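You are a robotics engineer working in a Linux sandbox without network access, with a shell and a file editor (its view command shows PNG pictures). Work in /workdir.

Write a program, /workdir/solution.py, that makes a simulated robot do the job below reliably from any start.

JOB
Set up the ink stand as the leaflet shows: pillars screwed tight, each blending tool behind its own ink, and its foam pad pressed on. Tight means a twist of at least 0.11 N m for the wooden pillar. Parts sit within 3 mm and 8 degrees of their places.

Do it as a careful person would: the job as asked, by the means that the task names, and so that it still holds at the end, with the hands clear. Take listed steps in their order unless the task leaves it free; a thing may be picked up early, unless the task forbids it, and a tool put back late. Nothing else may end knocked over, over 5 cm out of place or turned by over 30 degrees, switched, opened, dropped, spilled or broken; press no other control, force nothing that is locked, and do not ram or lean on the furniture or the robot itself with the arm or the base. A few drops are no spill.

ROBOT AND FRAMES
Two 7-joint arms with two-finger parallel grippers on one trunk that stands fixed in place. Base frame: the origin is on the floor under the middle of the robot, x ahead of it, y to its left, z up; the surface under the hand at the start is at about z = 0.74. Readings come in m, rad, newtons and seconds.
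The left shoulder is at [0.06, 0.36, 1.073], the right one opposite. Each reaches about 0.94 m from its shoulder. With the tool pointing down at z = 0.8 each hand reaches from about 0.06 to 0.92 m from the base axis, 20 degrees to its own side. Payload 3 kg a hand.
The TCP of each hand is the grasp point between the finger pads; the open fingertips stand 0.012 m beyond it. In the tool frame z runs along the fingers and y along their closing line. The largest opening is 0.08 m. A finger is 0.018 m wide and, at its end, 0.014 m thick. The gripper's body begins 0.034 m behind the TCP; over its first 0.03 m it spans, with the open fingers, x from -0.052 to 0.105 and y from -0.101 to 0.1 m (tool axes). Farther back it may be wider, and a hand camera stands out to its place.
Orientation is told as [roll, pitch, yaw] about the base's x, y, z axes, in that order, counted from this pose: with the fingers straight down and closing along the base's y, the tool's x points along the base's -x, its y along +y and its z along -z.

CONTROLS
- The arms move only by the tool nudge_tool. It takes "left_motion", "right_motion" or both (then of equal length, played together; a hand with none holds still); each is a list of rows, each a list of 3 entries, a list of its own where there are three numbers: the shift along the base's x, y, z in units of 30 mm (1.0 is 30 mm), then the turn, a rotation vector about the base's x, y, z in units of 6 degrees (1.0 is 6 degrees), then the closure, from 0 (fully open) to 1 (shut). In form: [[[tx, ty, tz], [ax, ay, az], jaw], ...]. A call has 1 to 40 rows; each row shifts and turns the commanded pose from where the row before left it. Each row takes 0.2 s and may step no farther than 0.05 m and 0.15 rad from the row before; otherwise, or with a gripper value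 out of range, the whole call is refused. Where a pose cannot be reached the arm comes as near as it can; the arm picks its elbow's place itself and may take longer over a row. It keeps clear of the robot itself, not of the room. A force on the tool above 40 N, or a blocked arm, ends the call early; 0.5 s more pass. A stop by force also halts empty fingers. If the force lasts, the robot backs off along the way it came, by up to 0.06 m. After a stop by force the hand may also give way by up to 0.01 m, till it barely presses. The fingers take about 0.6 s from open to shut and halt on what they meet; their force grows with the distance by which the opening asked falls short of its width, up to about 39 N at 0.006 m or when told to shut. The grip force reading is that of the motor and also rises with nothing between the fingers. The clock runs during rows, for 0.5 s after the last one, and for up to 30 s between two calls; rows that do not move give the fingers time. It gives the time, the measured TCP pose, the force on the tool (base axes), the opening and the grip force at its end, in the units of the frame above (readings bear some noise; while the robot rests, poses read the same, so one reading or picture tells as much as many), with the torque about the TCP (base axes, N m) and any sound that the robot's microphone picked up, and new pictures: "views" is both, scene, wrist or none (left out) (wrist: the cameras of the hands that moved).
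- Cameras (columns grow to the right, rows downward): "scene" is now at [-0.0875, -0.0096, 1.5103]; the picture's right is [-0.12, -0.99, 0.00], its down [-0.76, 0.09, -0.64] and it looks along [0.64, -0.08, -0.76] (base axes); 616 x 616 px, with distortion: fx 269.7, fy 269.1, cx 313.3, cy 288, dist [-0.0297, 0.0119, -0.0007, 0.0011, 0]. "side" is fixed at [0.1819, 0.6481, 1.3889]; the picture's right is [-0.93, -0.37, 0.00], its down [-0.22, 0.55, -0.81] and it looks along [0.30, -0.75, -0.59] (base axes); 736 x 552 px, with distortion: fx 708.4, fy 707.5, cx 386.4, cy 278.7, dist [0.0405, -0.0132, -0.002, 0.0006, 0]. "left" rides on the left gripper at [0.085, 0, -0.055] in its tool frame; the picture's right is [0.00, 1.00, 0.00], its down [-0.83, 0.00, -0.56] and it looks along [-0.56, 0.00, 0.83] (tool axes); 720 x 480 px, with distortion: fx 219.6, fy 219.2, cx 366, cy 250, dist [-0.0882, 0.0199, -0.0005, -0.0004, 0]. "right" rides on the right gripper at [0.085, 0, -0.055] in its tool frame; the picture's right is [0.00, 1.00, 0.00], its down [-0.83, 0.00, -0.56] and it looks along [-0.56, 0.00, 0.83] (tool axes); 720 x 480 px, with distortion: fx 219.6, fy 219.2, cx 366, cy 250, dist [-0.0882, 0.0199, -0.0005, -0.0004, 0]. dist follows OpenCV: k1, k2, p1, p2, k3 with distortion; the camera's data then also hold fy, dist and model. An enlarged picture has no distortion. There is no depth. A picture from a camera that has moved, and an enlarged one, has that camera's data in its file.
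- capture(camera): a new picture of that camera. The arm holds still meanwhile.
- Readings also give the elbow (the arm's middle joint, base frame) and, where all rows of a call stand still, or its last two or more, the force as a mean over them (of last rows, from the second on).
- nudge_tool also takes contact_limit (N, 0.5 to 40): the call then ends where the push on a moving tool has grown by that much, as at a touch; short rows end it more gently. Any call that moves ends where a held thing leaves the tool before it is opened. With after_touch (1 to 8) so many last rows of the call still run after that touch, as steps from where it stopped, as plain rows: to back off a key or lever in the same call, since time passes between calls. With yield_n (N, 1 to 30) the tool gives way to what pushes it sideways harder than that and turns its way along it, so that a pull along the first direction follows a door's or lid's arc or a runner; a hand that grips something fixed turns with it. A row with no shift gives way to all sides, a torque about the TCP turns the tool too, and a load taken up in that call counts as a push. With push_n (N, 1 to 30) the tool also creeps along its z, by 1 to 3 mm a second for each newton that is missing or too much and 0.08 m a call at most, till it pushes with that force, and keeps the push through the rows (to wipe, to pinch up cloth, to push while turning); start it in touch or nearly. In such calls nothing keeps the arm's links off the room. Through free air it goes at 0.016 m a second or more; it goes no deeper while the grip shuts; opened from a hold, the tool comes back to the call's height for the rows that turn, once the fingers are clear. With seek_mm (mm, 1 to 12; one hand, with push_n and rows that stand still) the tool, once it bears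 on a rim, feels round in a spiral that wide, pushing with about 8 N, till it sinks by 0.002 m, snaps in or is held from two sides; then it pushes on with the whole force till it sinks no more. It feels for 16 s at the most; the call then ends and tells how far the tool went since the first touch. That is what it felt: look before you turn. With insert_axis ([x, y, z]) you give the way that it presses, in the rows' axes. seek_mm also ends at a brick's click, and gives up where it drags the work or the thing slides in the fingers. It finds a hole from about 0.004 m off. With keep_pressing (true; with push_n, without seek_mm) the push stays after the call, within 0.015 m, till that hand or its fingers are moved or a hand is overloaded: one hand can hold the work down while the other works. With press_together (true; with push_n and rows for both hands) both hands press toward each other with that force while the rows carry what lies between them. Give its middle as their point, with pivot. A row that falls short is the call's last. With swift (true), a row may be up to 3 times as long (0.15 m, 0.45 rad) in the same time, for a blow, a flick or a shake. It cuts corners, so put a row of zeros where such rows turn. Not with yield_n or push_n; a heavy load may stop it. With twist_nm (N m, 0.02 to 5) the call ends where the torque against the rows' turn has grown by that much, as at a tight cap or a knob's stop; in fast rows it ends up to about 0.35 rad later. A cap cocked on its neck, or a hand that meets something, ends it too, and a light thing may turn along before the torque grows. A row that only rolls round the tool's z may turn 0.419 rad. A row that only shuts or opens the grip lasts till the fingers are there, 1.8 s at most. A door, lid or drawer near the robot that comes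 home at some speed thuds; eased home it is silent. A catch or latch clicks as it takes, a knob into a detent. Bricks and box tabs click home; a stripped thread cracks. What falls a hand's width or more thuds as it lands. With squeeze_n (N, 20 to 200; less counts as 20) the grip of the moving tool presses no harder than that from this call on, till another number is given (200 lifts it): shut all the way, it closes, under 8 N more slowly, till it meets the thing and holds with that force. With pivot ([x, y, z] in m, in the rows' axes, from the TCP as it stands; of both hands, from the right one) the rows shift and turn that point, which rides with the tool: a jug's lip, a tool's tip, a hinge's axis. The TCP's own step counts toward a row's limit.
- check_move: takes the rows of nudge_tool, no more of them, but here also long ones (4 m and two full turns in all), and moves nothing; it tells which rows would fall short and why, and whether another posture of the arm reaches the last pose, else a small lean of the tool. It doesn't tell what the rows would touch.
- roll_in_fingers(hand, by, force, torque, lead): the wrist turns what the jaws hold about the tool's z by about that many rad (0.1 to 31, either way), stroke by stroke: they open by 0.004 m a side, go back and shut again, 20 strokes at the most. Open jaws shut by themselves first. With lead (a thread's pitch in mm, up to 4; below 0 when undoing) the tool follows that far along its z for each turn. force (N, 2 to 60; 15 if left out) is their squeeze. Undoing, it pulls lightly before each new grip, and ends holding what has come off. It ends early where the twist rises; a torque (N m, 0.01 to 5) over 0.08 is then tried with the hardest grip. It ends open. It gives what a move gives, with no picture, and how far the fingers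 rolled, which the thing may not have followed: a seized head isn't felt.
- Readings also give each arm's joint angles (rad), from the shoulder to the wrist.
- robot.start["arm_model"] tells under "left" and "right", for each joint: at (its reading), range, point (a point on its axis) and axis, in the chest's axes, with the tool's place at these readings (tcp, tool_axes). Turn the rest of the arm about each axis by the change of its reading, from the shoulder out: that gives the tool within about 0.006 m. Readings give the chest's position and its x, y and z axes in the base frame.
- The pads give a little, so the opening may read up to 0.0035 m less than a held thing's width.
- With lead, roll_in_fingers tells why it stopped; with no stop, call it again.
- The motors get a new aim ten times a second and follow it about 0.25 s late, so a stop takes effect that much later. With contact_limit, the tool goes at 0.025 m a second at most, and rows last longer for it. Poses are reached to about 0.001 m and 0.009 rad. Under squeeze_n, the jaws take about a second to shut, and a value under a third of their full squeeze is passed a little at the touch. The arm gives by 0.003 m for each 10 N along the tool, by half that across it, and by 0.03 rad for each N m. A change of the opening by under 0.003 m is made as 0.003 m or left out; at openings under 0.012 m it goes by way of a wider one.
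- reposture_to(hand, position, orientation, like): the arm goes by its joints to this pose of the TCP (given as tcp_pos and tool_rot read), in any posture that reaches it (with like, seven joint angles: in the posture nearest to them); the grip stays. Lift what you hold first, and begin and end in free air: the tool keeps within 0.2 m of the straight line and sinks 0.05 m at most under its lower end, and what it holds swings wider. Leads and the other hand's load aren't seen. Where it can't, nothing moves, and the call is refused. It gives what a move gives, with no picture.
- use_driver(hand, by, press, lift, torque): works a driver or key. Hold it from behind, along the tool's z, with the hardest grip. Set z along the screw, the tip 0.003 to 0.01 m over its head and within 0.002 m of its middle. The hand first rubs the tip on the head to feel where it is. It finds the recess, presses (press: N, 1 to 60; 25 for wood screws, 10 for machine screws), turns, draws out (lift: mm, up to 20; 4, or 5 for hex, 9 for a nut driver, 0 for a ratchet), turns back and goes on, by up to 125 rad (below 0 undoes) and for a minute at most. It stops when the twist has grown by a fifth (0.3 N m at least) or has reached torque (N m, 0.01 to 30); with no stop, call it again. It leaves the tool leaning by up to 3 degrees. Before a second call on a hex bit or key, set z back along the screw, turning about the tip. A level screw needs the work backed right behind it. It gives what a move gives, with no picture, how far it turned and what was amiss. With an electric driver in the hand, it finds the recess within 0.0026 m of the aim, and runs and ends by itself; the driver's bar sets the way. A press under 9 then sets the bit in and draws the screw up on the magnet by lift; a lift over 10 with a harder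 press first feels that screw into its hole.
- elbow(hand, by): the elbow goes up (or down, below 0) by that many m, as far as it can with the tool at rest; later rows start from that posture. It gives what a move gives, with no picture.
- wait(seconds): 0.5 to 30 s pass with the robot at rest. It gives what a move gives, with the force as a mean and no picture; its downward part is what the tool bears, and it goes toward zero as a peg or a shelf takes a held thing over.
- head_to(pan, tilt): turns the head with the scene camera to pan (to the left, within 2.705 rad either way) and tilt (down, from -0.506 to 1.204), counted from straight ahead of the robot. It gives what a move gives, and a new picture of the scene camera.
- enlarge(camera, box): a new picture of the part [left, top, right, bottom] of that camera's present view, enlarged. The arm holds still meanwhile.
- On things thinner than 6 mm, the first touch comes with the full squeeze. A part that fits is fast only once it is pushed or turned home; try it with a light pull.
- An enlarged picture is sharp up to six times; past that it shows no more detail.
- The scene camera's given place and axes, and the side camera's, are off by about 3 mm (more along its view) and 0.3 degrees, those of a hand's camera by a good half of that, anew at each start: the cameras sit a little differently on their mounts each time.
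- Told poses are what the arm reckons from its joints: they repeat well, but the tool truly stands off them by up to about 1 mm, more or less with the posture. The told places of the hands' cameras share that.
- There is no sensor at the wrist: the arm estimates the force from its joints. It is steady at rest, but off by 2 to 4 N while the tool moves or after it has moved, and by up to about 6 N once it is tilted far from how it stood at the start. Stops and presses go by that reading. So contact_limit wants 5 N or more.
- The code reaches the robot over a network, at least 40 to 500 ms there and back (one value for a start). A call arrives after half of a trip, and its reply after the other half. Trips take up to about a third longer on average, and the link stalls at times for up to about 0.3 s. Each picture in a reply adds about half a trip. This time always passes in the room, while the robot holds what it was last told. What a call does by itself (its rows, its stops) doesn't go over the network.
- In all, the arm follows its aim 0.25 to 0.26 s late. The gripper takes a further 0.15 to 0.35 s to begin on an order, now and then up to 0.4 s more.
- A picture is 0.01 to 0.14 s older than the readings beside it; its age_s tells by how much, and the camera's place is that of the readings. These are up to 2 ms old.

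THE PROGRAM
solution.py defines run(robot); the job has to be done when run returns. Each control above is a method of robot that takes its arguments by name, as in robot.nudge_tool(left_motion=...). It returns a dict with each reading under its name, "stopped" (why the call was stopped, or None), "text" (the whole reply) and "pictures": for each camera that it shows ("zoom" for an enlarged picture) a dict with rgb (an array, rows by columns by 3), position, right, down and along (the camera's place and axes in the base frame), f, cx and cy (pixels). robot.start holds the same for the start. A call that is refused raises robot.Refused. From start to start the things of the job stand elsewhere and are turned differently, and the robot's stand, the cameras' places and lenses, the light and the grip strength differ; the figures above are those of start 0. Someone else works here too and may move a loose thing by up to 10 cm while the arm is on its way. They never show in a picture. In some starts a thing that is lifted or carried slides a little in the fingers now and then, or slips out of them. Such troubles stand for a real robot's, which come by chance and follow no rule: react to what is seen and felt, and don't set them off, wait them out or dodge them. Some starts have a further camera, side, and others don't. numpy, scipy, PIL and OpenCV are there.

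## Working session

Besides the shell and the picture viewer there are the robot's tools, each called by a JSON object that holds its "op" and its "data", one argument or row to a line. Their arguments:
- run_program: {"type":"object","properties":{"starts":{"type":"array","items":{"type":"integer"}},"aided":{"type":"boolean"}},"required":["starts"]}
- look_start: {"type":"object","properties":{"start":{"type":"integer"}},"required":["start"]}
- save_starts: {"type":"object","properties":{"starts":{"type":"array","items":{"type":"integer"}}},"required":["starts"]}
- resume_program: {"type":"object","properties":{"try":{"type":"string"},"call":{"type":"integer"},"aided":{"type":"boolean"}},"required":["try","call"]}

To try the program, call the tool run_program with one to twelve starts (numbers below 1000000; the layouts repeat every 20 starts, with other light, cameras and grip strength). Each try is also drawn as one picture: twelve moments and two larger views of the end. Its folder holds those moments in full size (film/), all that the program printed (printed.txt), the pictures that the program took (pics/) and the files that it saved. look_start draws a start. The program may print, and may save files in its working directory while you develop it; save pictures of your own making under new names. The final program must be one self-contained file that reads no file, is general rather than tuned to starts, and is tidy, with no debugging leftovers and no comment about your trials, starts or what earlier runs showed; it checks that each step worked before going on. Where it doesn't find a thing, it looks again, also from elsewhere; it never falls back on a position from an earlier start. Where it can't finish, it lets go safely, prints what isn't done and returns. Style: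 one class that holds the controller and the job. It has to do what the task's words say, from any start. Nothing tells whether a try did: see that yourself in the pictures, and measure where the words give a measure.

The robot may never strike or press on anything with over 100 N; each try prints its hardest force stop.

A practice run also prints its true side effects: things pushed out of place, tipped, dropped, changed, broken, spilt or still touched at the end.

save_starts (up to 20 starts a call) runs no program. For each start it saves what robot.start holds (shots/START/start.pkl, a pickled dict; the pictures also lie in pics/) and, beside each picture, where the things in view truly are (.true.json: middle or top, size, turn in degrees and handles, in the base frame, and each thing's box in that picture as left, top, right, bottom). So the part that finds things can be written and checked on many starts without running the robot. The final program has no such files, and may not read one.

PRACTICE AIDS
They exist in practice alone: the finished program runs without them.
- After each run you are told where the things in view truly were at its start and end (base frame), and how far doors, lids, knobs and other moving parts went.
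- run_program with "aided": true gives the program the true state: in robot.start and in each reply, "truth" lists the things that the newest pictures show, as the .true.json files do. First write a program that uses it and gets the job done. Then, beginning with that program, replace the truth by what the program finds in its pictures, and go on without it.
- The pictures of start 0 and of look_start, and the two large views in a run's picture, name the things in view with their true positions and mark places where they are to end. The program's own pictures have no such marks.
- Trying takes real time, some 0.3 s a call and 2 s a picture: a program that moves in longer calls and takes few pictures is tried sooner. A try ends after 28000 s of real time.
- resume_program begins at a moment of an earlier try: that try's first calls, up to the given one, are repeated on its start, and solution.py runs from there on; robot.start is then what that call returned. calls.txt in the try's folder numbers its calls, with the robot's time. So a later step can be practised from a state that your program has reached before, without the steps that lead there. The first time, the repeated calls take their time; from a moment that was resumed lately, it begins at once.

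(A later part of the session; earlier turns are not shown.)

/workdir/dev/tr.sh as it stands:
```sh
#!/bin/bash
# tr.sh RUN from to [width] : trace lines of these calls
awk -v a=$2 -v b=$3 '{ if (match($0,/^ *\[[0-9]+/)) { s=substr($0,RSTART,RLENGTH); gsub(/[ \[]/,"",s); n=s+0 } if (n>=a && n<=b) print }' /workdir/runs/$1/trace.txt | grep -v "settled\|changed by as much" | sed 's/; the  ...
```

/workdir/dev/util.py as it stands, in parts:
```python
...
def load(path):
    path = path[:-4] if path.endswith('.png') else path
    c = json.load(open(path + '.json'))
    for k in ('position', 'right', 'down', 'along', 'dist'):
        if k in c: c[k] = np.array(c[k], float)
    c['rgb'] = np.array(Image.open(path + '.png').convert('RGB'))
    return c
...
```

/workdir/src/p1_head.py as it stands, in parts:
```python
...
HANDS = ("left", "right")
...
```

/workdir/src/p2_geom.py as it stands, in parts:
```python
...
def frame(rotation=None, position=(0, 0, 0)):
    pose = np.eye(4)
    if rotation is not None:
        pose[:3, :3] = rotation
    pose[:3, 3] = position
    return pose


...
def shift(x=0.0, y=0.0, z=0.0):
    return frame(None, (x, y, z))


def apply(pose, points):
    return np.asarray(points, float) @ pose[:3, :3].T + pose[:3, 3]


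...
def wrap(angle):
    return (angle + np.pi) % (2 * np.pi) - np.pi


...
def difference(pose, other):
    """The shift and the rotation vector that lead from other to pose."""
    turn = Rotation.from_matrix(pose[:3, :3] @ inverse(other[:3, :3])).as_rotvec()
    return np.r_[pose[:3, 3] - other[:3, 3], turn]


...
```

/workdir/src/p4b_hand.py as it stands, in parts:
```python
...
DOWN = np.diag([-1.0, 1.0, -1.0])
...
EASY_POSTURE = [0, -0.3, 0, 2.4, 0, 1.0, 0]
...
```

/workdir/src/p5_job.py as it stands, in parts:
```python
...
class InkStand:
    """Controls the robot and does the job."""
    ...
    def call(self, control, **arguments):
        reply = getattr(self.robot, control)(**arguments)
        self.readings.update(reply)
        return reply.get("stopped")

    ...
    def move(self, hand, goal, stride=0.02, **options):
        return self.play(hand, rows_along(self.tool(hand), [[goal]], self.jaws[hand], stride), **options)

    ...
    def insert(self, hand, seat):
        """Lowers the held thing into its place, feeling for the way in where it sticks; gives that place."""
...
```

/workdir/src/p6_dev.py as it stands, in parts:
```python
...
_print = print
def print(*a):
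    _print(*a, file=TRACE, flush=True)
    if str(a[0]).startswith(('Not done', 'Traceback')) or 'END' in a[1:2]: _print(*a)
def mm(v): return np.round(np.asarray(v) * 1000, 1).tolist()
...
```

```bash
cd /workdir; dev/tr.sh 016_start19 60 72 230 | grep -v "^     "; dev/tr.sh 016_start19 195 292 230 | grep -v "^     \(tool\|pad\)\|check:"
```

```text
[60 221s] inspect pillar 0.97 None [454.8 99.9 800.1] tilt 0.3 yaw 30.0 
[60 221s] IN PLACE pillar [-0.1 1.2 -0.7] 0.3
[60 221s] ADVANCE pillar
[62 221s] plan pillar 1 right cost 3.3 final False open 0.036 pick [526.0 -392.7 766.3] rpy [0.0 -14.5 12.9] place [521.1 -267.4 802.1] rpy [0.0 76.0 135.0]
[64 226s] inspect pillar 0.87 None [544.4 -389.9 762.6] tilt 90.4 yaw 13.0 
[66 226s] plan pillar 1 right cost 2.9 final False open 0.036 pick [525.8 -394.2 766.9] rpy [0.0 -14.4 13.1] place [521.1 -267.4 802.1] rpy [0.0 76.0 135.0]
  [71] nudge_tool stopped: stopped in row 31 (right hand): the arm was blocked (forearm on something outside) [0.5263 -0.2922 0.8401] [1.852 1.34 -1.014 2.616 0.759 -0.04 -1.525] [2.9 -1.6 -1.5]
Setback: stopped in row 31 (right hand): the arm was blocked (forearm on something outside)
[196 532s] inspect cube 0.88 24 [394.5 58.4 771.1] tilt 0.3 yaw 89.7 | brown err [0.5 0.4 0.1] t0
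[196 532s] IN PLACE cube [0.7 -0.2 0.2] 0.3
[196 532s] ADVANCE cube
[198 532s] plan cube 4 right cost 2.3 final True open 0.044 pick [463.7 -280.9 775.6] rpy [-0.0 -11.0 -8.5] place [388.0 -117.4 787.0] rpy [0.0 -11.1 -0.1]
[200 536s] inspect cube 0.9 45 [469.9 -281.1 760.2] tilt 0.1 yaw 81.8 | yellow err [0.9 0.9 0.2] t0
[202 536s] plan cube 4 right cost 2.2 final True open 0.044 pick [465.2 -280.5 776.0] rpy [-0.0 -11.0 -8.2] place [388.0 -117.4 787.0] rpy [0.0 -11.1 -0.1]
[208 546s] held cube [0.85 0.86] open 0.0313 change [0.2 0.2 1.1] [-0.1 1.1 0.0] | yellow err [0.2 0.6 0.1] t2
[208 546s] seat shift [0.4 0.1 -0.0 0.1 -0.0 -0.9] q 0.95
[213 551s] release at [393.3 -117.5 771.2] tilt 0.1 yaw 89.8 [-1.4 -0.4 -0.3] [0.323 0.307 0.155 2.613 -1.311 0.154 1.765]
[216 554s] inspect cube 0.85 45 [393.1 -117.6 770.7] tilt 0.2 yaw 89.7 | yellow err [0.1 0.4 -0.3] t0
[216 554s] IN PLACE cube [-0.0 -0.3 0.1] 0.2
[216 554s] ADVANCE cube
[218 554s] plan cube 1 right cost 3.1 final True open 0.044 pick [301.6 -417.4 767.9] rpy [16.7 -29.3 46.0] place [388.3 14.6 796.0] rpy [0.0 -11.1 -0.1]
Setback: the right arm falls short
[233 570s] survey [95.3 278.6 43.9]
     cube 0.89 0 [318.5 -171.7 760.5] tilt 1.4 yaw 59.2 | red err [-0.5 -1.7 0.5] t0
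     cube 0.61 34 [476.9 -83.9 780.2] tilt 6.9 yaw -9.6 | yellow err [83.9 34.1 9.2] t0
[233 570s] ADVANCE cube
[233 570s] plan cube None None
[235 570s] plan cube 3 left cost 3.1 final True open 0.044 pick [313.6 -168.8 776.1] rpy [0.0 -17.0 -30.8] place [387.2 -73.4 795.7] rpy [0.0 -17.1 -0.1]
  [236] nudge_tool stopped: stopped in row 22 (right hand): the force on the tool passed its limit at 47 N (the readings are from after the stop) (hand on the other arm) [0.3154 -0.1734 0.8914] [0.59 0.374 0.518 2.206 -0.85 0.438 
Setback: stopped in row 22 (right hand): the force on the tool passed its limit at 47 N (the readings are from after the stop) (hand on the other arm)
[250 618s] survey [95.2 278.5 43.9]
     cube 0.87 0 [318.2 -172.0 760.1] tilt 1.4 yaw 59.2 | red err [-0.8 -2.0 0.1] t0
     cube 0.56 133 [394.7 -19.3 785.2] tilt 5.4 yaw 40.8 | green err [1.7 10.7 14.2] t0
[250 618s] ADVANCE cube
[250 618s] plan cube None None
[258 618s] plan cube 3 None
Setback: no cube can be found and gripped
[272 666s] survey [95.2 278.2 44.0]
     cube 0.87 0 [318.2 -172.3 760.3] tilt 1.4 yaw 59.2 | red err [-0.8 -2.3 0.3] t0
     cube 0.6 29 [471.8 -86.8 782.9] tilt 16.8 yaw 6.5 | yellow err [78.8 31.2 11.9] t0
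[272 666s] ADVANCE cube
[272 666s] plan cube None None
[274 666s] plan cube 3 left cost 3.2 final True open 0.044 pick [313.3 -169.5 775.9] rpy [0.0 -17.0 -30.8] place [387.2 -73.4 795.7] rpy [0.0 -17.1 -0.1]
  [275] nudge_tool stopped: stopped in row 21 (left hand): the force on the tool passed its limit at 49 N (the readings are from after the stop) (hand on the other arm) [0.3131 -0.1695 0.8899] [0.648 0.36 0.469 2.208 -0.757 0.464 
Setback: stopped in row 21 (left hand): the force on the tool passed its limit at 49 N (the readings are from after the stop) (hand on the other arm)
[289 715s] survey [94.6 278.4 44.0]
     cube 0.87 0 [318.1 -171.6 760.2] tilt 1.2 yaw 59.2 | red err [-0.9 -1.6 0.2] t0
     cube 0.64 33 [475.3 -84.9 780.3] tilt 5.8 yaw -13.1 | yellow err [82.3 33.1 9.3] t0
[289 715s] ADVANCE cube
[289 715s] plan cube None None
[292 746s] plan cube 3 left cost 3.8 final True open 0.044 pick [313.2 -168.8 775.8] rpy [0.0 -17.0 -30.8] place [387.2 -73.4 795.7] rpy [0.0 -17.1 -0.1]
```

View /workdir/runs/016_start19/film.png

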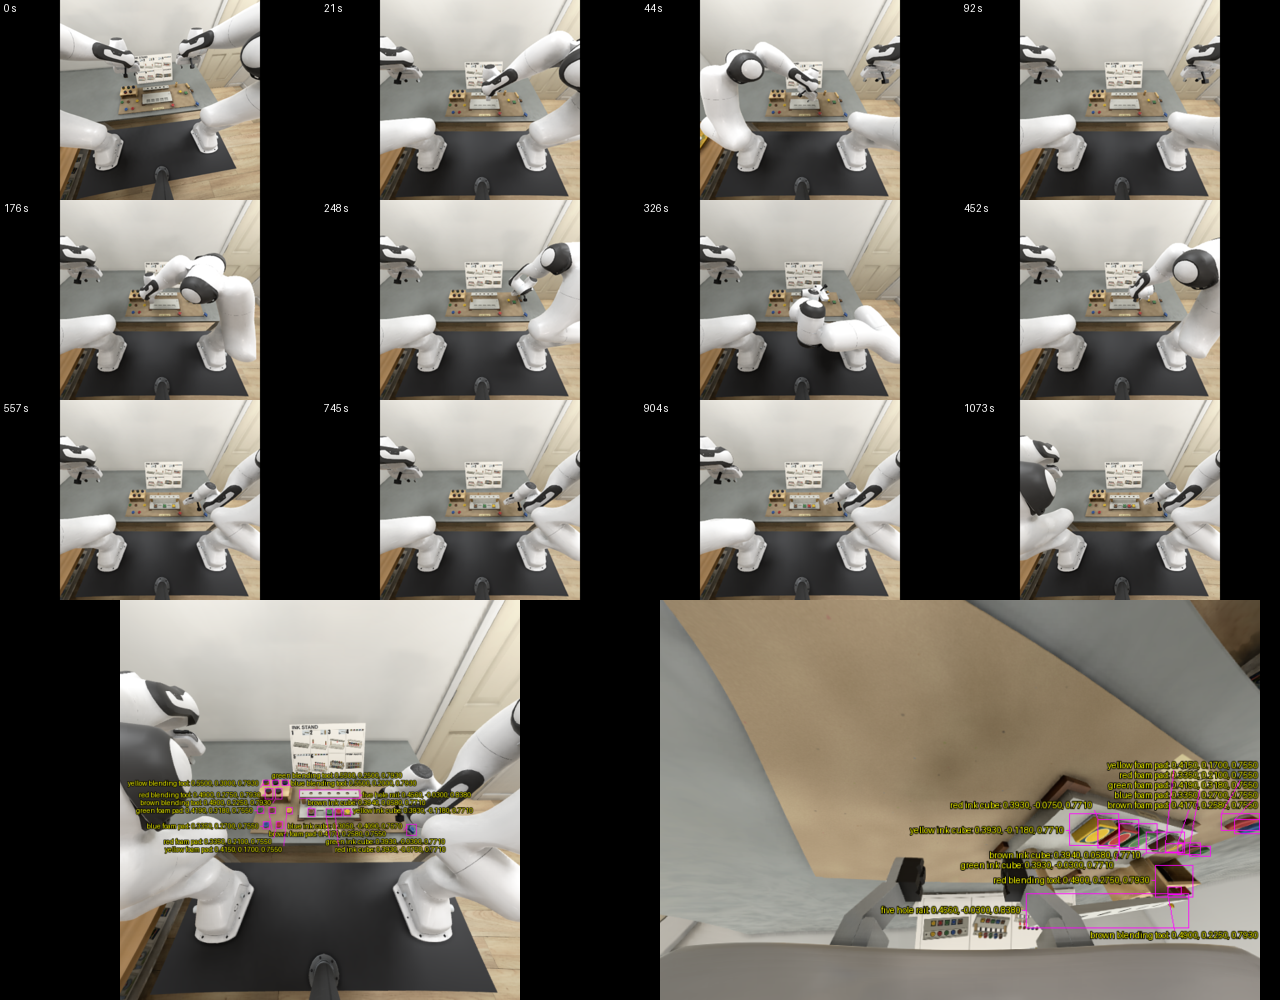

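```bash
cd /workdir
python - <<'E'
import pickle, numpy as np
s=pickle.load(open('shots/0/start.pkl','rb')) if __import__('os').path.exists('shots/0/start.pkl') else None
print([k for k in s])
import pprint
for h in ('left','right'):
    m=s['arm_model'][h]
    print(h, type(m))
    print(m)
print({k:v for k,v in s['arm_model'].items() if k not in ('left','right')})
E
sed -n 217,224p runs/016_start19/calls.txt | cut -c1-200; grep -h reposture runs/01[46]*/calls.txt | cut -c1-220 | head -5; cat dev/build.py
```

```text
['stopped', 'text', 'time', 'left_tcp_pos', 'left_tool_rot', 'left_contact_force', 'left_wrist_torque', 'left_opening', 'left_finger_force', 'left_joint angles', 'left_elbow', 'right_tcp_pos', 'right_tool_rot', 'right_contact_force', 'right_wrist_torque', 'right_opening', 'right_finger_force', 'right_joint angles', 'right_elbow', 'chest position', 'chest axes', 'head pan, tilt', 'pictures', 'arm_model']
left <class 'dict'>
{'at': [0.32446, 0.00698, 0.10577, 2.05862, -0.00087, 1.076, 0.43057], 'range': [[-2.86234, 2.86234], [-1.72788, 1.72788], [-2.86234, 2.86234], [0.10472, 3.03687], [-2.86234, 2.86234], [-0.57596, 3.12414], [-3.64774, 2.07694]], 'point': [[0.06, 0.36, 0.0], [0.06, 0.36, 0.0], [0.0621, 0.3593, 0.316], [0.1371, 0.3249, 0.3154], [0.4798, 0.1675, 0.2057], [0.4798, 0.1675, 0.2057], [0.5597, 0.1307, 0.0986]], 'axis': [[0.0, 0.0, -1.0], [0.3188, 0.9478, 0.0], [-0.0066, 0.0022, -1.0], [0.4172, 0.9088, -0.0007], [-0.7996, 0.3675, 0.4749], [0.4176, 0.9086, 0.0001], [0.0001, -0.0001, 1.0]], 'slides': [False, False, False, False, False, False, False], 'tcp': [0.5597, 0.1308, -0.0014], 'tool_axes': [[-1.0, 0.0002, 0.0001], [0.0002, 1.0, 0.0001], [-0.0001, 0.0001, -1.0]]}
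right <class 'dict'>
{'at': [0.09547, -0.244, 0.09948, 2.44503, 0.0295, 0.93951, 0.17366], 'range': [[-2.86234, 2.86234], [-1.72788, 1.72788], [-2.86234, 2.86234], [0.10472, 3.03687], [-2.86234, 2.86234], [-0.57596, 3.12414], [-3.64774, 2.07694]], 'point': [[0.06, -0.36, 0.0], [0.06, -0.36, 0.0], [-0.016, -0.3673, 0.3066], [0.0625, -0.3515, 0.3265], [0.4153, -0.2869, 0.1665], [0.4153, -0.2869, 0.1665], [0.502, -0.2716, 0.0595]], 'axis': [[0.0, 0.0, 1.0], [-0.0953, 0.9955, 0.0], [-0.2405, -0.023, 0.9704], [-0.1907, 0.9814, -0.024], [0.7951, 0.1401, -0.5901], [-0.1736, 0.9848, -0.0001], [0.0002, -0.0001, -1.0]], 'slides': [False, False, False, False, False, False, False], 'tcp': [0.5021, -0.2716, -0.0405], 'tool_axes': [[-1.0, -0.0009, -0.0002], [-0.0009, 1.0, -0.0001], [0.0002, -0.0001, -1.0]]}
{}
217 554.7 s check_move
218 554.7 s check_move
219 556.8 s nudge_tool
220 557.6 s nudge_tool
221 558.4 s nudge_tool
222 558.4 s enlarge
223 559.2 s nudge_tool
224 559.2 s enlarge
238 554.2 s reposture_to
228 528.3 s reposture_to
167 372.4 s reposture_to
660 1128.8 s reposture_to
351 782.3 s reposture_to
"""build.py [final] [stop=kind] [state=run:call] [set=CODE]"""
import sys, glob, pickle, base64, zlib
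args = dict(a.split('=', 1) if '=' in a else (a, 1) for a in sys.argv[1:])
files = sorted(glob.glob('/workdir/src/p[1-5]*.py'))
s = ''.join(open(f).read() for f in files)
if 'final' not in args:
    s += open('/workdir/src/p6_dev.py').read() + f"STOP_AT = {args.get('stop')!r}\nSTATE = None\n"
    if 'state' in args:
        run, n = args['state'].split(':'); st = pickle.load(open(f'/workdir/runs/{run}/log.pkl', 'rb'))[1][int(n)]
        s += f"STATE_N = {n}\nSTATE = {base64.b64encode(zlib.compress(st))!r}\n"
    s += args.get('set', '').replace(';', '\n') + '\n'
    if 'extra' in args: s += open(args['extra']).read()
compile(s, 'solution.py', 'exec'); open('/workdir/solution.py', 'w').write(s); print(files, len(s.splitlines()), 'lines')
```

```bash
cd /workdir; cat dev/mock.py; cat dev/t_plan.py; cat dev/sub.py; sed -n 1,40p dev/lib.py
```

```text
"""mock.py slip_probability seeds... : runs the job on a kinematic stand-in with perfect sight and random drops"""
import sys,time,io,traceback; sys.path.insert(0,'/workdir/dev')
import lib
from lib import *
from multiprocessing import Pool
class Robot:
    class Refused(Exception): pass
    def __init__(s,seed,slip):
        s.rng=np.random.default_rng(seed); s.slip=slip; s.events=[]; s.n=0
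        s.fixtures,s.things,T=pickle.load(open(f'/workdir/data/{seed%20}/world.pkl','rb')); s.P=s.fixtures['plate']; s.fixtures['rack']=s.P@shift(.095,.279,.044)
        for t in s.things:
            if t.kind in('cube','tool','pad'):
                n=min((n for n in T if t.kind in n),key=lambda n:np.linalg.norm(T[n]['centre'][:2]-t.pose[:2,3])); t.hue=np.mean(INKS[n.split()[0]])
            t.pose=unsunk(t.kind,frame(None,t.pose[:3,3]) if t.kind in('tool','pad') else levelled(t.pose),s.solids(t))
        s.tools={h:frame(DOWN,(.42,.52*SIDE[h],1.08)) for h in HANDS}; s.open=dict.fromkeys(HANDS,.08); s.held=None; s.force=0; s.start=dict(s.reply(),pictures={})
    def solids(s,*without): return [x for k,p in list(s.fixtures.items())+[(t.kind,t.pose) for t in s.things if not any(t is w for w in without)] for x in placed(SOLIDS[k],p)]
    def reply(s,stopped=None):
        r=dict(stopped=stopped); s.n+=1
        for h in HANDS: r.update({h+'_tcp_pos':s.tools[h][:3,3].tolist(),h+'_tool_rot':Rotation.from_matrix(s.tools[h][:3,:3]@DOWN).as_euler('xyz').tolist(),h+'_opening':s.open[h],h+'_contact_force':[0,0,s.force],h+'_joint angles':[0]*7})
        return r
    def drop(s,t):
        rests=[r for r in USUAL_RESTS[t.kind]*2+OTHER_RESTS.get(t.kind,[]) if (t.kind,r[0]) in (('rail',0),('pillar',np.pi/2),('tool',1.42),('cube',0),('cube',np.pi/2),('cube',np.pi),('pad',0),('pad',np.pi),('pad',np.pi/2))]
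        for k in range(3000):
            R=spin(z=s.rng.uniform(0,6.3) if t.kind!='rail' else s.rng.normal()*.2)@spin(y=rests[s.rng.integers(len(rests))][0]); p=t.pose[:3,3]+s.rng.normal(size=3)*(.02+k*.0001)
            g=[x for k,q in s.fixtures.items() for x in placed(SOLIDS[k][:2],q)]; p[2]=surface_under(g,p[None])[0]+foot_depth(t.kind,R)
            if distance_to(s.solids(t),apply(frame(R,p),skin(SOLIDS[t.kind]))).min()>-.0005: break
        t.pose=frame(R,p); s.events.append(f'drop {t.kind} {(apply(inverse(s.P),p)*1000).round().astype(int).tolist()} t{np.degrees(tilt_of(t.pose)):.0f} h{np.degrees(heading(t.pose[:3,2])):.0f}')
    def nudge_tool(s,left_motion=None,right_motion=None,push_n=0,contact_limit=None,**k):
        h='left' if left_motion else 'right'; rows=left_motion or right_motion; assert len(rows)<=40; s.force=push_n
        for d,r,jaw in rows:
            step=np.r_[np.array(d)*.03,np.radians(6)*np.array(r)]; assert np.linalg.norm(step[:3])<=.05 and np.linalg.norm(step[3:])<=.15 and 0<=jaw<=1
            T=s.tools[h]=stepped(s.tools[h],step); want=.08*(1-jaw); near=min(s.things,key=lambda t:distance_to(placed(SOLIDS[t.kind],t.pose),apply(T,[[0,0,.009]]))[0])
            gap=distance_to(placed(SOLIDS[near.kind],near.pose),apply(T,[[0,0,.009]]))[0]
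            if s.held and s.held.hand==h:
                t=s.held; t.pose=T@t.grip
                if want>WIDTH[t.kind]:
                    s.held=None; s.open[h]=want
                    for seat in range(COUNT[t.kind]):
                        g=s.job.seat_pose(t.kind,seat,h)
                        if np.linalg.norm((g-t.pose)[:2,3])<.002 and tilt_of(t.pose)<.1: t.pose[2,3]=g[2,3]; break
                    else:
                        a=tilt_of(t.pose); b=min({'tool':[1.42,0,np.pi],'pad':[0,np.pi/2,np.pi] if abs(a-np.pi/2)<.3 else [0,np.pi]}.get(t.kind,[0,np.pi/2,np.pi]),key=lambda x:abs(x-a))
                        t.pose=stepped(t.pose,np.r_[0,0,0,unit(np.cross(UP,t.pose[:3,2]))*(b-a)]); t.pose[2,3]=surface_under(s.solids(t),t.pose[None,:3,3])[0]+(.0075 if (t.kind,b)==('tool',0) else foot_depth(t.kind,t.pose[:3,:3]))
                elif np.linalg.norm(step[:2])>.01 and s.rng.random()<s.slip and sum('drop' in e for e in s.events)<3:
                    s.held=None; s.open[h]=0; s.drop(t); return s.reply('the held thing left the tool')
            elif want<.02 and s.open[h]>WIDTH[near.kind] and gap<.002: s.held=near; near.hand=h; near.grip=inverse(T)@near.pose; s.open[h]=WIDTH[near.kind]-.001
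            else:
                s.open[h]=want
                if push_n and gap<.012: near.pose=shift(*step[:2])@near.pose
            if not contact_limit and not push_n and np.abs(step).max()>0:
                d=distance_to(s.solids(s.held,near if gap<.012 else None),apply(T,hand_skin(round(s.open[h]*1000)))).min()
                if d<-.001: s.events.append(f'HIT{d*1000:.0f}')
        return s.reply()
    def check_move(s,**k): return dict(text='every row is in reach')
    def roll_in_fingers(s,**k): return s.reply('torque asked')
class Job(InkStand):
    def look(s,camera,points): return SimpleNamespace(screens=[],pose=np.eye(4))
    def find_kit(s): s.fixtures=dict(s.robot.fixtures); s.plates=dict.fromkeys(HANDS,s.robot.P); s.order='brown blue green red yellow'.split()
    def survey(s):
        for h in HANDS: s.overviews(h)
        s.surveys+=1; s.things=[t for t in s.things if t.seat is not None]
        s.things+=[SimpleNamespace(kind=t.kind,pose=t.pose.copy(),hue=t.hue,seat=None,merit=1,checked=False) for t in s.robot.things if not any(o.kind==t.kind and apart(o.pose,t.pose)<.005 for o in s.things)]
    def set_down(s,*a): s.robot.events.append('s'); super().set_down(*a)
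def job(seed):
    r=Robot(seed,float(sys.argv[1])); t0=time.time()
    def seen(kind,guess,*a,**k):
        t=min((t for t in r.things if t.kind==kind),key=lambda t:apart(t.pose,guess)); squash=guess[:3,:3]@guess[:3,:3].T
        v=t.pose@frame(spin(z=heading((t.pose[:3,:3].T@guess[:3,:3])[:,0]))) if kind not in PERIOD else min(variants(kind,t.pose),key=lambda p:np.linalg.norm(p-guess))
        return SimpleNamespace(kind=kind,pose=v if np.allclose(squash,np.eye(3),atol=1e-3) else guess,merit=float(apart(t.pose,guess)<.012),quality=float(apart(t.pose,guess)<.012),hue=t.hue,seat=None)
    lib.sighting=lib.judged=seen; lib.fit=lambda kind,guess,*a:(guess,1.0) if len(a)<4 else (lambda x:(x.pose,x.merit))(seen(kind,guess))
    j=r.job=Job(r); out=io.StringIO()
    try:
        with contextlib.redirect_stdout(out): j.run()
    except Exception: r.events.append(traceback.format_exc()[-500:])
    msgs=[m for m in dict.fromkeys(out.getvalue().splitlines()) if 'left the tool' not in m and 'Not done' not in m]
    return f"{seed} {'FAIL' if j.unfinished() else 'ok'} {time.time()-t0:.0f}s {r.n} calls: "+' '.join(r.events)[:600]+' '+' '.join(msgs)
if __name__=='__main__':
    with Pool(2) as p:
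        for o in p.imap(job,map(int,sys.argv[2:])): print(o,flush=True)
"""kinematic dry run of the planner on recorded layouts"""
import sys,time; sys.path.insert(0,'/workdir/dev')
from lib import *
from multiprocessing import Pool
class Dry(InkStand):
    def __init__(s,i):
        super().__init__(SimpleNamespace(start=dict(pictures={})))
        s.fixtures,s.things,T=pickle.load(open(f'/workdir/data/{i}/world.pkl','rb')); s.plates=dict.fromkeys(HANDS,s.fixtures['plate']); s.order='brown blue green red yellow'.split()
        for t in s.things:
            if t.kind in('cube','tool','pad'):
                n=min((n for n in T if t.kind in n),key=lambda n:np.linalg.norm(T[n]['centre'][:2]-t.pose[:2,3])); t.hue=np.mean(INKS[n.split()[0]])
        s.tools={h:frame(DOWN,(.42,.52*SIDE[h],1.08)) for h in HANDS}; s.asked=[]
    def tool(s,h): return s.tools[h]
    def in_reach(s,h,poses): s.working=h; s.asked.append((h,poses)); return True
    def do(s,t,p):
        s.tools[p.hand]=p.place
        if p.final: t.seat=s.seat_for(t); t.pose=s.seat_pose(t.kind,t.seat,p.hand)
        else: t.pose=p.place@inverse(p.grip)
def job(i):
    s=Dry(i); t0=time.time(); out=[]
    for kind in COUNT:
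        out.append('|')
        for _ in range(12):
            if not s.loose(kind): break
            for t in sorted(s.loose(kind),key=lambda t:(tilt_of(t.pose)>.8,kind=='cube' and s.seat_for(t)%2)):
                p=s.plan(t)
                if p: break
            else:
                for t in s.loose(kind): out.append(f'FAIL{(inverse(s.fixtures["plate"])@t.pose)[:3,3].round(3).tolist()}'); t.seat=s.seat_for(t); t.pose=s.seat_pose(t.kind,t.seat,'left')
                break
            lean=np.degrees(np.arccos(min(1,-p.pick[2,2]))); out.append(f'{p.hand[0]}{p.cost:.0f}'+('' if p.final else 's')+(f'/{lean:.0f}' if lean>18 else '')); s.do(t,p)
    pickle.dump(s.asked,open(f'/tmp/asked{i}.pkl','wb'))
    return f'{i} {s.fixtures["plate"][:2,3].round(2)} {time.time()-t0:.0f}s '+' '.join(out)
if __name__=='__main__':
    with Pool(2) as p:
        for o in p.imap(job,map(int,sys.argv[1:])): print(o)
def sub(p, a, b, n=1):
    p='/workdir/src/'+p; s=open(p).read(); assert s.count(a)>=1, (p, a); open(p,'w').write(s.replace(a,b,n))
def between(p, a, b, new):
    p='/workdir/src/'+p; s=open(p).read(); i=s.index(a); j=s.index(b,i+1); open(p,'w').write(s[:i]+new+s[j:])
import sys, glob
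sys.path.insert(0, '/workdir/dev')
from util import *
for f in sorted(glob.glob('/workdir/src/p[1-5]*.py')): exec(compile(open(f).read(), f, 'exec'))
def draw(view, items, crop=None, size=360):
    im = np.clip(view.image, 0, 255).astype(np.uint8).copy(); sc=1; off=np.zeros(2)
    if crop is not None:
        c = project(view, crop[0]); z = apply(inverse(view.pose), crop[0])[2]; h = crop[1] * view.f / z
        sc = size / (2 * h); off = c - h
        im = cv2.warpAffine(im, np.array([[sc, 0, -off[0] * sc], [0, sc, -off[1] * sc]]), (size, size), flags=cv2.INTER_CUBIC)
    for kind, pose in items:
        for p in (outline(kind, pose, view).pixels - off) * sc: cv2.circle(im, tuple(int(round(x * 8)) for x in p), 6, (255, 0, 255), -1, cv2.LINE_AA, 3)
    return im
def true_plate(T): return shift(*(np.array(T['five hole rail']['centre']) + [-0.13, 0, 0.004]))
R0=np.diag([-1.,1,-1])
MOUNT0=frame(np.column_stack([[0,1,0],[-0.82727,0,-0.56181],[-0.56181,0,0.82727]]),[0.085,0,-0.055])
def tool_of(p):
    h=p['hand']; return frame(Rotation.from_euler('xyz',p['reading'][h+'_tool_rot']).as_matrix()@R0,p['reading'][h+'_tcp_pos'])
def grey_gains(views, plate):
    pts=apply(plate,[(x,y,0) for x in np.linspace(0,.05,6) for y in np.linspace(-.1,.1,15)])
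    c=np.concatenate([sample(smoothed(v,2),project(v,pts)) for v in views]); c=c[c.max(1)<=max(245,np.percentile(c.max(1),20))]
    m=np.median(c/c.mean(1,keepdims=True),0); return 1/m
def dataset(i):
    import os
    log,T=loadlog(f'/workdir/data/{i}'); P=true_plate(T); V={}; fn=f'/tmp/cal{i}.pkl'
    if not os.path.exists(fn):
        cal={}
        for h in HANDS:
            views=[make_view(log[f'cal_{h}_{k}'],tool_of(log[f'cal_{h}_{k}'])@MOUNT0) for k in range(4)]
            pl,c,q=fit_mount(P,views); cal[h]=(pl,c,grey_gains(views,pl))
        pickle.dump(cal,open(fn,'wb'))
    cal=pickle.load(open(fn,'rb'))
    for k,p in log.items():
        if p.get('hand') in HANDS: V[k]=make_view(p,tool_of(p)@MOUNT0@cal[p['hand']][1],cal[p['hand']][2]); V[k].tool=tool_of(p)
    return V,T,{h:cal[h][0] for h in HANDS},log
def runview(run, n, cache={}):
    """view saved by the dev build at call n of a run, with its log entry"""
    d=f'/workdir/runs/{run}'
    if run not in cache: cache[run]=pickle.load(open(d+'/log.pkl','rb'))[0], sorted(glob.glob(d+'/pics/*_zoom.png'),key=lambda f:int(f.split('/')[-1].split('_')[0]))
    log,files=cache[run]; e=log[n]; rgb=np.array(Image.open(files[sorted(log).index(n)-len(log)]).convert('RGB'))
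```

```bash
cd /workdir; cp -r src src_v1; cat > dev/armtry.py <<'E'
def arm_of(start, hand):
    """An arm's model in the base frame, with each joint as a screw."""
    model, chest = start["arm_model"][hand], frame(np.transpose(start["chest axes"]), start["chest position"])
    axes, points, screws = model["axis"] @ chest[:3, :3].T, apply(chest, model["point"]), np.zeros((7, 4, 4))
    screws[:, :3, :3], screws[:, :3, 3] = np.cross(np.eye(3), axes[:, None]), np.cross(points, axes)
    return SimpleNamespace(axes=axes, points=points, screws=screws, at=model["at"], limits=np.transpose(model["range"]),
                           tool=chest @ frame(np.transpose(model["tool_axes"]), model["tcp"]))


def forward(arm, postures):
    """For each row of joint angles: the tool's pose, the joints' points and the Jacobian."""
    turns = (np.atleast_2d(postures) - arm.at).T[..., None, None]
    screws = arm.screws[:, None]
    moves = np.eye(4) + np.sin(turns) * screws + (1 - np.cos(turns)) * (screws @ screws)
    links = np.stack(list(itertools.accumulate(moves, np.matmul)), 1)
    axes, points = (np.einsum("njab,jb->nja", links[..., :3, :3], v) for v in (arm.axes, arm.points))
    tools, points = links[:, -1] @ arm.tool, points + links[..., :3, 3]
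    return tools, points, np.concatenate([np.cross(axes, tools[:, None, :3, 3] - points), axes], 2).swapaxes(1, 2)


def postures_for(arm, tools):
    """Joint angles with the elbow up for each of the tool poses, and by how much they miss it."""
    tools = np.asarray(tools)
    offsets = tools[:, :2] @ [0, 0, -0.2, 1] - arm.points[0, :2]
    azimuths = np.arctan2(offsets[:, 1], offsets[:, 0])
    yaws = np.arctan2(-tools[:, 1, 0] - tools[:, 0, 1], tools[:, 1, 1] - tools[:, 0, 0])
    postures, middle = np.tile(EASY_POSTURE, (len(tools), 1)), arm.limits[:, 6].mean()
    postures[:, 0] = arm.axes[0, 2] * azimuths
    postures[:, 6] = middle + wrap(arm.axes[0, 2] * (azimuths - yaws) - middle)
    for _ in range(14):
        reached, _, jacobians = forward(arm, postures)
        turns = Rotation.from_matrix(tools[:, :3, :3] @ reached[:, :3, :3].swapaxes(1, 2)).as_rotvec()
        errors = np.c_[tools[:, :3, 3] - reached[:, :3, 3], turns] * SCALE
        jacobians = jacobians * SCALE[:, None]
        slopes = np.einsum("nej,ne->nj", jacobians, errors) - STIFF * postures
        steps = np.linalg.solve(jacobians.swapaxes(1, 2) @ jacobians + np.diag(STIFF + DAMP) + 0.1*(errors**2).sum(1)[:,None,None]*np.eye(7), slopes[..., None])[..., 0]
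        postures = postures + steps / np.maximum(1, np.abs(steps).max(1, keepdims=True) / 0.5)
    return postures, np.linalg.norm(errors, axis=1)
SCALE=np.array([1,1,1,.3,.3,.3]); STIFF=np.array([0,0,2e-5,0,1e-5,0,0]); DAMP=1e-5
E
cat > /tmp/a.py <<'E'
import sys,time; sys.path.insert(0,'/workdir/dev')
from lib import *
exec(open('/workdir/dev/armtry.py').read())
np.set_printoptions(precision=3,suppress=True,linewidth=200)
s=pickle.load(open('/workdir/shots/0/start.pkl','rb')); A={h:arm_of(s,h) for h in HANDS}
for q in ([1.901,1.37,-0.89,2.653,0.815,-0.307,-1.752],[1.852,1.34,-1.014,2.616,0.759,-0.04,-1.525],[1.585,1.257,-0.766,2.056,2.386,-0.571,-3.637],[1.461,0.604,-0.412,2.302,-1.367,1.138,-0.319],[0.323,0.307,0.155,2.613,-1.311,0.154,1.765]):
    T,P,J=forward(A['right'],q); p,e=postures_for(A['right'],T); _,P2,J2=forward(A['right'],p)
    print(T[0,:3,3],'elbow',P[0,3],'wrist',P[0,4],'| ideal',p[0],e,'wrist',P2[0,4],np.linalg.svd(J2[0]*SCALE[:,None])[1][-1].round(3))
def T_(p,rpy): return frame(Rotation.from_euler('xyz',rpy,degrees=True).as_matrix()@DOWN,p)
for dz in (0,.035,.06,.1,.15,.2):
    p,e=postures_for(A['right'],[T_([.3016,-.4174,.7679+dz],[16.7,-29.3,46])]); print(dz,p,e)
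for lean in (0,-11,11):
  for r in (.24,.26,.28,.3,.33,.36,.4,.45,.55,.7,.75,.78,.8):
    t=time.time(); p,e=postures_for(A['right'],[T_([.06+r,-.36,z],[0,lean,0]) for z in (.775,.86,.97)]); J=forward(A['right'],p)[2]
    print(lean,r,p[0],p[:,3],e.max().round(4),np.linalg.svd(J*SCALE[:,None])[1][:,-1],round(time.time()-t,4))
t=time.time(); p,e=postures_for(A['right'],[T_([.5,-.1,.8],[0,76,y]) for y in range(0,360,5)]); print(time.time()-t)
P=forward(A['right'],p)
for k in range(0,72,4): print(k*5,p[k],e[k].round(4),P[1][k,3:5,2],np.linalg.svd(P[2][k]*SCALE[:,None])[1][-1].round(3))
E
OMP_NUM_THREADS=1 python /tmp/a.py
```

```text
[ 0.507 -0.248  0.825] elbow [ 0.017 -0.037  1.085] wrist [ 0.288 -0.221  0.869] | ideal [ 0.64   0.353 -0.108  2.584 -2.023  1.061  0.051] [0.] wrist [ 0.359 -0.186  0.982] 0.143
[ 0.526 -0.292  0.839] elbow [ 0.039 -0.035  1.103] wrist [ 0.324 -0.214  0.9  ] | ideal [ 0.52   0.318 -0.104  2.522 -1.805  0.986  0.122] [0.] wrist [ 0.399 -0.211  1.006] 0.138
[ 0.503 -0.238  0.817] elbow [ 0.113 -0.04   1.114] wrist [ 0.375 -0.053  0.822] | ideal [ 0.78   0.44  -0.166  2.462 -1.622  1.096 -0.252] [0.] wrist [ 0.372 -0.141  0.973] 0.15
[ 0.442 -0.059  0.821] elbow [ 0.119 -0.123  1.29 ] wrist [0.271 0.007 0.952] | ideal [ 1.282  0.572 -0.233  2.298 -1.43   1.229 -0.305] [0.] wrist [0.272 0.008 0.953] 0.158
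[ 0.388 -0.118  0.787] elbow [ 0.22  -0.293  1.35 ] wrist [ 0.361 -0.203  0.994] | ideal [ 1.206  0.334 -0.462  2.756  0.107 -0.06   0.674] [0.] wrist [ 0.277 -0.171  0.976] 0.054
0 [[-0.499  0.189  0.092  2.899  1.293  0.578 -2.565]] [0.]
0.035 [[-0.429  0.011  0.005  2.968  1.142  0.633 -2.397]] [0.]
0.06 [[-0.387 -0.121 -0.063  3.01   1.011  0.674 -2.265]] [0.]
0.1 [[-0.359 -0.334 -0.151  3.058  0.785  0.759 -2.05 ]] [0.]
0.15 [[-0.4   -0.568 -0.174  3.069  0.585  0.922 -1.844]] [0.]
0.2 [[-0.444 -0.74  -0.163  3.031  0.493  1.105 -1.716]] [0.]
0 0.24 [-0.     0.143  0.     3.146 -0.    -0.148  0.   ] [3.146 3.224 3.124] 0.0 [0.041 0.094 0.115] 0.0027
0 0.26 [-0.     0.154  0.     3.092 -0.    -0.105  0.   ] [3.092 3.162 3.072] 0.0 [0.036 0.107 0.129] 0.0028
0 0.28 [-0.     0.169  0.     3.038 -0.    -0.065  0.   ] [3.038 3.1   3.019] 0.0 [0.034 0.097 0.142] 0.0027
0 0.3 [-0.     0.187  0.     2.982 -0.    -0.027  0.   ] [2.982 3.039 2.965] 0.0 [0.036 0.089 0.155] 0.0027
0 0.33 [-0.     0.218  0.     2.896  0.     0.027  0.   ] [2.896 2.947 2.881] 0.0 [0.043 0.082 0.171] 0.0028
0 0.36 [-0.     0.253  0.     2.809  0.     0.08   0.   ] [2.809 2.854 2.795] 0.0 [0.052 0.08  0.162] 0.0027
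0 0.4 [-0.     0.305  0.     2.688  0.     0.148  0.   ] [2.688 2.729 2.676] 0.0 [0.065 0.084 0.151] 0.0026
0 0.45 [-0.     0.376  0.     2.532  0.     0.233  0.   ] [2.532 2.569 2.521] 0.0 [0.083 0.094 0.144] 0.0027
0 0.55 [-0.     0.54   0.     2.192  0.     0.409  0.   ] [2.192 2.224 2.182] 0.0 [0.119 0.125 0.145] 0.0027
0 0.7 [-0.     0.87   0.     1.544  0.     0.728  0.   ] [1.544 1.58  1.532] 0.0 [0.111 0.111 0.106] 0.0026
0 0.75 [-0.     1.033  0.     1.23   0.     0.878  0.   ] [1.23  1.276 1.216] 0.0 [0.084 0.086 0.079] 0.0025
0 0.78 [-0.     1.176  0.     0.961  0.     1.005  0.   ] [0.961 1.024 0.939] 0.0 [0.057 0.062 0.052] 0.0024
0 0.8 [-0.     1.365  0.     0.609  0.     1.168  0.   ] [0.609 0.758 0.476] 0.0 [0.017 0.034 0.001] 0.0024
-11 0.24 [-0.     0.305  0.     3.201 -0.    -0.556  0.   ] [3.201 3.338 3.258] 0.0 [0.078 0.064 0.084] 0.0025
-11 0.26 [-0.     0.287  0.     3.154 -0.    -0.492  0.   ] [3.154 3.273 3.206] 0.0 [0.079 0.075 0.098] 0.0025
-11 0.28 [-0.     0.279  0.     3.106 -0.    -0.435  0.   ] [3.106 3.211 3.152] 0.0 [0.074 0.061 0.112] 0.0025
-11 0.3 [-0.     0.279  0.     3.055 -0.    -0.384  0.   ] [3.055 3.149 3.097] 0.0 [0.069 0.049 0.125] 0.0024
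-11 0.33 [-0.     0.288  0.     2.976 -0.    -0.314  0.   ] [2.976 3.058 3.013] 0.0 [0.062 0.036 0.143] 0.0025
-11 0.36 [-0.     0.305  0.     2.894 -0.    -0.25   0.   ] [2.894 2.967 2.927] 0.0 [0.057 0.029 0.134] 0.0025
-11 0.4 [-0.     0.339  0.     2.78  -0.    -0.17   0.   ] [2.78  2.844 2.809] 0.0 [0.056 0.031 0.118] 0.0025
-11 0.45 [-0.     0.393  0.     2.632 -0.    -0.075  0.   ] [2.632 2.688 2.657] 0.0 [0.061 0.044 0.105] 0.0024
-11 0.55 [-0.     0.531  0.     2.309  0.     0.109  0.   ] [2.309 2.357 2.331] 0.0 [0.085 0.079 0.106] 0.0024
-11 0.7 [-0.     0.816  0.     1.717  0.     0.417  0.   ] [1.717 1.765 1.739] 0.0 [0.129 0.128 0.123] 0.0025
-11 0.75 [-0.     0.948  0.     1.457  0.     0.545  0.   ] [1.457 1.51  1.482] 0.0 [0.109 0.11  0.104] 0.0024
-11 0.78 [-0.     1.047  0.     1.265  0.     0.638  0.   ] [1.265 1.327 1.294] 0.0 [0.091 0.094 0.089] 0.0023
-11 0.8 [-0.     1.129  0.     1.108  0.     0.713  0.   ] [1.108 1.18  1.142] 0.0 [0.076 0.081 0.075] 0.0023
11 0.24 [-0.     0.097  0.     3.05   0.     0.186 -0.   ] [3.05  3.096 2.996] 0.0 [0.043 0.125 0.142] 0.0023
11 0.26 [-0.     0.121  0.     2.993  0.     0.219  0.   ] [2.993 3.035 2.943] 0.0 [0.053 0.139 0.154] 0.0024
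11 0.28 [-0.     0.147  0.     2.935  0.     0.251  0.   ] [2.935 2.974 2.889] 0.0 [0.062 0.134 0.164] 0.0023
11 0.3 [-0.     0.174  0.     2.877  0.     0.283  0.   ] [2.877 2.913 2.833] 0.0 [0.07 0.13 0.17] 0.0023
11 0.33 [-0.     0.216  0.     2.787  0.     0.331  0.   ] [2.787 2.82  2.747] 0.0 [0.082 0.127 0.17 ] 0.0023
11 0.36 [-0.     0.26   0.     2.696  0.     0.378  0.   ] [2.696 2.726 2.659] 0.0 [0.094 0.128 0.167] 0.0023
11 0.4 [-0.     0.321  0.     2.57   0.     0.442  0.   ] [2.57  2.598 2.536] 0.0 [0.108 0.133 0.162] 0.0023
11 0.45 [-0.     0.403  0.     2.407  0.     0.524  0.   ] [2.407 2.432 2.375] 0.0 [0.126 0.143 0.155] 0.0023
11 0.55 [-0.     0.588  0.     2.045  0.     0.701  0.   ] [2.045 2.069 2.015] 0.0 [0.139 0.139 0.137] 0.0024
11 0.7 [-0.     0.974  0.     1.306  0.     1.054  0.   ] [1.306 1.337 1.265] 0.0 [0.088 0.09  0.083] 0.0025
11 0.75 [-0.     1.224  0.     0.837  0.     1.273  0.   ] [0.837 0.897 0.742] 0.0 [0.042 0.048 0.031] 0.0026
11 0.78 [ 0.     1.171 -0.001  0.926  0.001  1.225 -0.   ] [0.926 0.021 0.49 ] 0.0382 [0.052 0.053 0.003] 0.0025
11 0.8 [ 0.     1.267 -0.001  0.746  0.001  1.309 -0.   ] [0.746 0.643 0.539] 0.0525 [0.032 0.02  0.008] 0.0026
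0.009717702865600586
0 [0.289 1.152 0.107 1.16  0.342 2.089 0.357] 0.0 [1.127 0.93 ] 0.08
20 [0.447 1.264 0.04  0.926 0.128 2.27  0.147] 0.0 [1.09  0.935] 0.055
40 [ 0.61   1.268 -0.036  0.917 -0.114  2.276 -0.131] 0.0 [1.088 0.935] 0.054
60 [ 0.769  1.159 -0.104  1.143 -0.331  2.103 -0.348] 0.0 [1.124 0.93 ] 0.079
80 [ 0.919  1.026 -0.164  1.43  -0.523  1.859 -0.466] 0.0 [1.167 0.926] 0.106
100 [ 1.054  0.899 -0.224  1.712 -0.727  1.598 -0.503] 0.0 [1.207 0.925] 0.128
120 [ 1.158  0.786 -0.279  1.967 -0.988  1.356 -0.462] 0.0 [1.24  0.927] 0.145
140 [ 1.185  0.686 -0.294  2.177 -1.354  1.189 -0.339] 0.0001 [1.267 0.931] 0.152
160 [ 1.111  0.6   -0.248  2.342 -1.812  1.134 -0.177] 0.0001 [1.288 0.934] 0.153
180 [ 1.     0.541 -0.209  2.472 -2.303  1.154 -0.031] 0.0002 [1.302 0.936] 0.153
200 [ 0.587  1.057  0.056  2.351  0.269 -1.595 -3.118] 0.0 [1.156 0.765] 0.164
220 [ 0.486  1.057 -0.05   2.354 -0.24  -1.598 -3.163] 0.0 [1.157 0.765] 0.164
240 [ 0.075  0.538  0.208  2.479  2.333  1.157 -6.259] 0.0002 [1.303 0.936] 0.153
260 [-0.038  0.596  0.245  2.351  1.841  1.134  0.168] 0.0001 [1.29  0.934] 0.153
280 [-0.116  0.681  0.292  2.188  1.379  1.183  0.33 ] 0.0001 [1.269 0.931] 0.152
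300 [-0.095  0.78   0.282  1.981  1.007  1.344  0.457] 0.0 [1.242 0.927] 0.145
320 [0.006 0.891 0.227 1.728 0.74  1.583 0.503] 0.0 [1.209 0.925] 0.129
340 [0.14  1.018 0.167 1.447 0.534 1.843 0.47 ] 0.0 [1.17  0.926] 0.107
```

```bash
cd /workdir; cat dev/armtry.py > /tmp/x.py; cat >> /tmp/x.py <<'E'
def run(robot):
    d = InkStand(robot); A = {h: arm_of(robot.start, h) for h in HANDS}
    def T_(p, rpy): return frame(Rotation.from_euler('xyz', rpy, degrees=True).as_matrix() @ DOWN, p)
    def go(h, p, rpy, down=0):
        T = T_(p, rpy); q = postures_for(A[h], [T])[0][0]; t0 = d.readings['time']; w = time.time()
        try: s = d.call('reposture_to', hand=h, position=list(p), orientation=np.radians(rpy).tolist(), like=q.tolist())
        except robot.Refused as e: _print('REFUSED', p, rpy, q.round(2), str(e)[:300]); return
        _print(h[0], p, rpy, s, f"{d.readings['time']-t0:.1f}s real {time.time()-w:.1f}", 'dq', (d.readings[h + '_joint angles'] - q).round(2), 'err', mm(difference(d.tool(h), T)))
        if down:
            T = shift(z=-down) @ T; s = d.move(h, T, 0.045); q = postures_for(A[h], [T])[0][0]
            _print('   down', s, 'q', q.round(2), 'dq', (d.readings[h + '_joint angles'] - q).round(2), 'err', mm(difference(d.tool(h), T)))
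            d.move(h, shift(z=down) @ T, 0.045)
    go('left', [.42, .52, 1.08], [0, 0, 0]); _print(d.readings['text'][:300])
    go('right', [.42, -.52, 1.08], [0, 0, 0])
    go('right', [.5, -.24, .97], [0, 76, 150], .12)
    go('right', [.54, -.35, .95], [0, -14, 39], .12)
    go('right', [.45, .15, .95], [0, 0, 120], .08)
    go('right', [.388, -.117, .95], [0, -11, 0], .13)
    go('right', [.45, -.3, .86], [0, 0, -90])
    go('right', [.45, -.25, .83], [0, 0, 180])
    go('right', [.42, -.1, .81], [0, 0, 0])
    go('right', [.45, -.1, .95], [0, 0, 0])
    go('right', [.305, -.41, .92], [0, -22, 165], .1)
    go('right', [.388, .01, .92], [0, -11, 0], .1)
    go('right', [.42, -.52, 1.08], [0, 0, 0])
    go('left', [.31, -.33, .92], [0, -17, -70], .1)
    go('left', [.42, .52, 1.08], [0, 0, 0])
E
python dev/build.py extra=/tmp/x.py
```

```text
['/workdir/src/p1_head.py', '/workdir/src/p2_geom.py', '/workdir/src/p3_vision.py', '/workdir/src/p4_find.py', '/workdir/src/p4b_hand.py', '/workdir/src/p5_job.py'] 1736 lines
```

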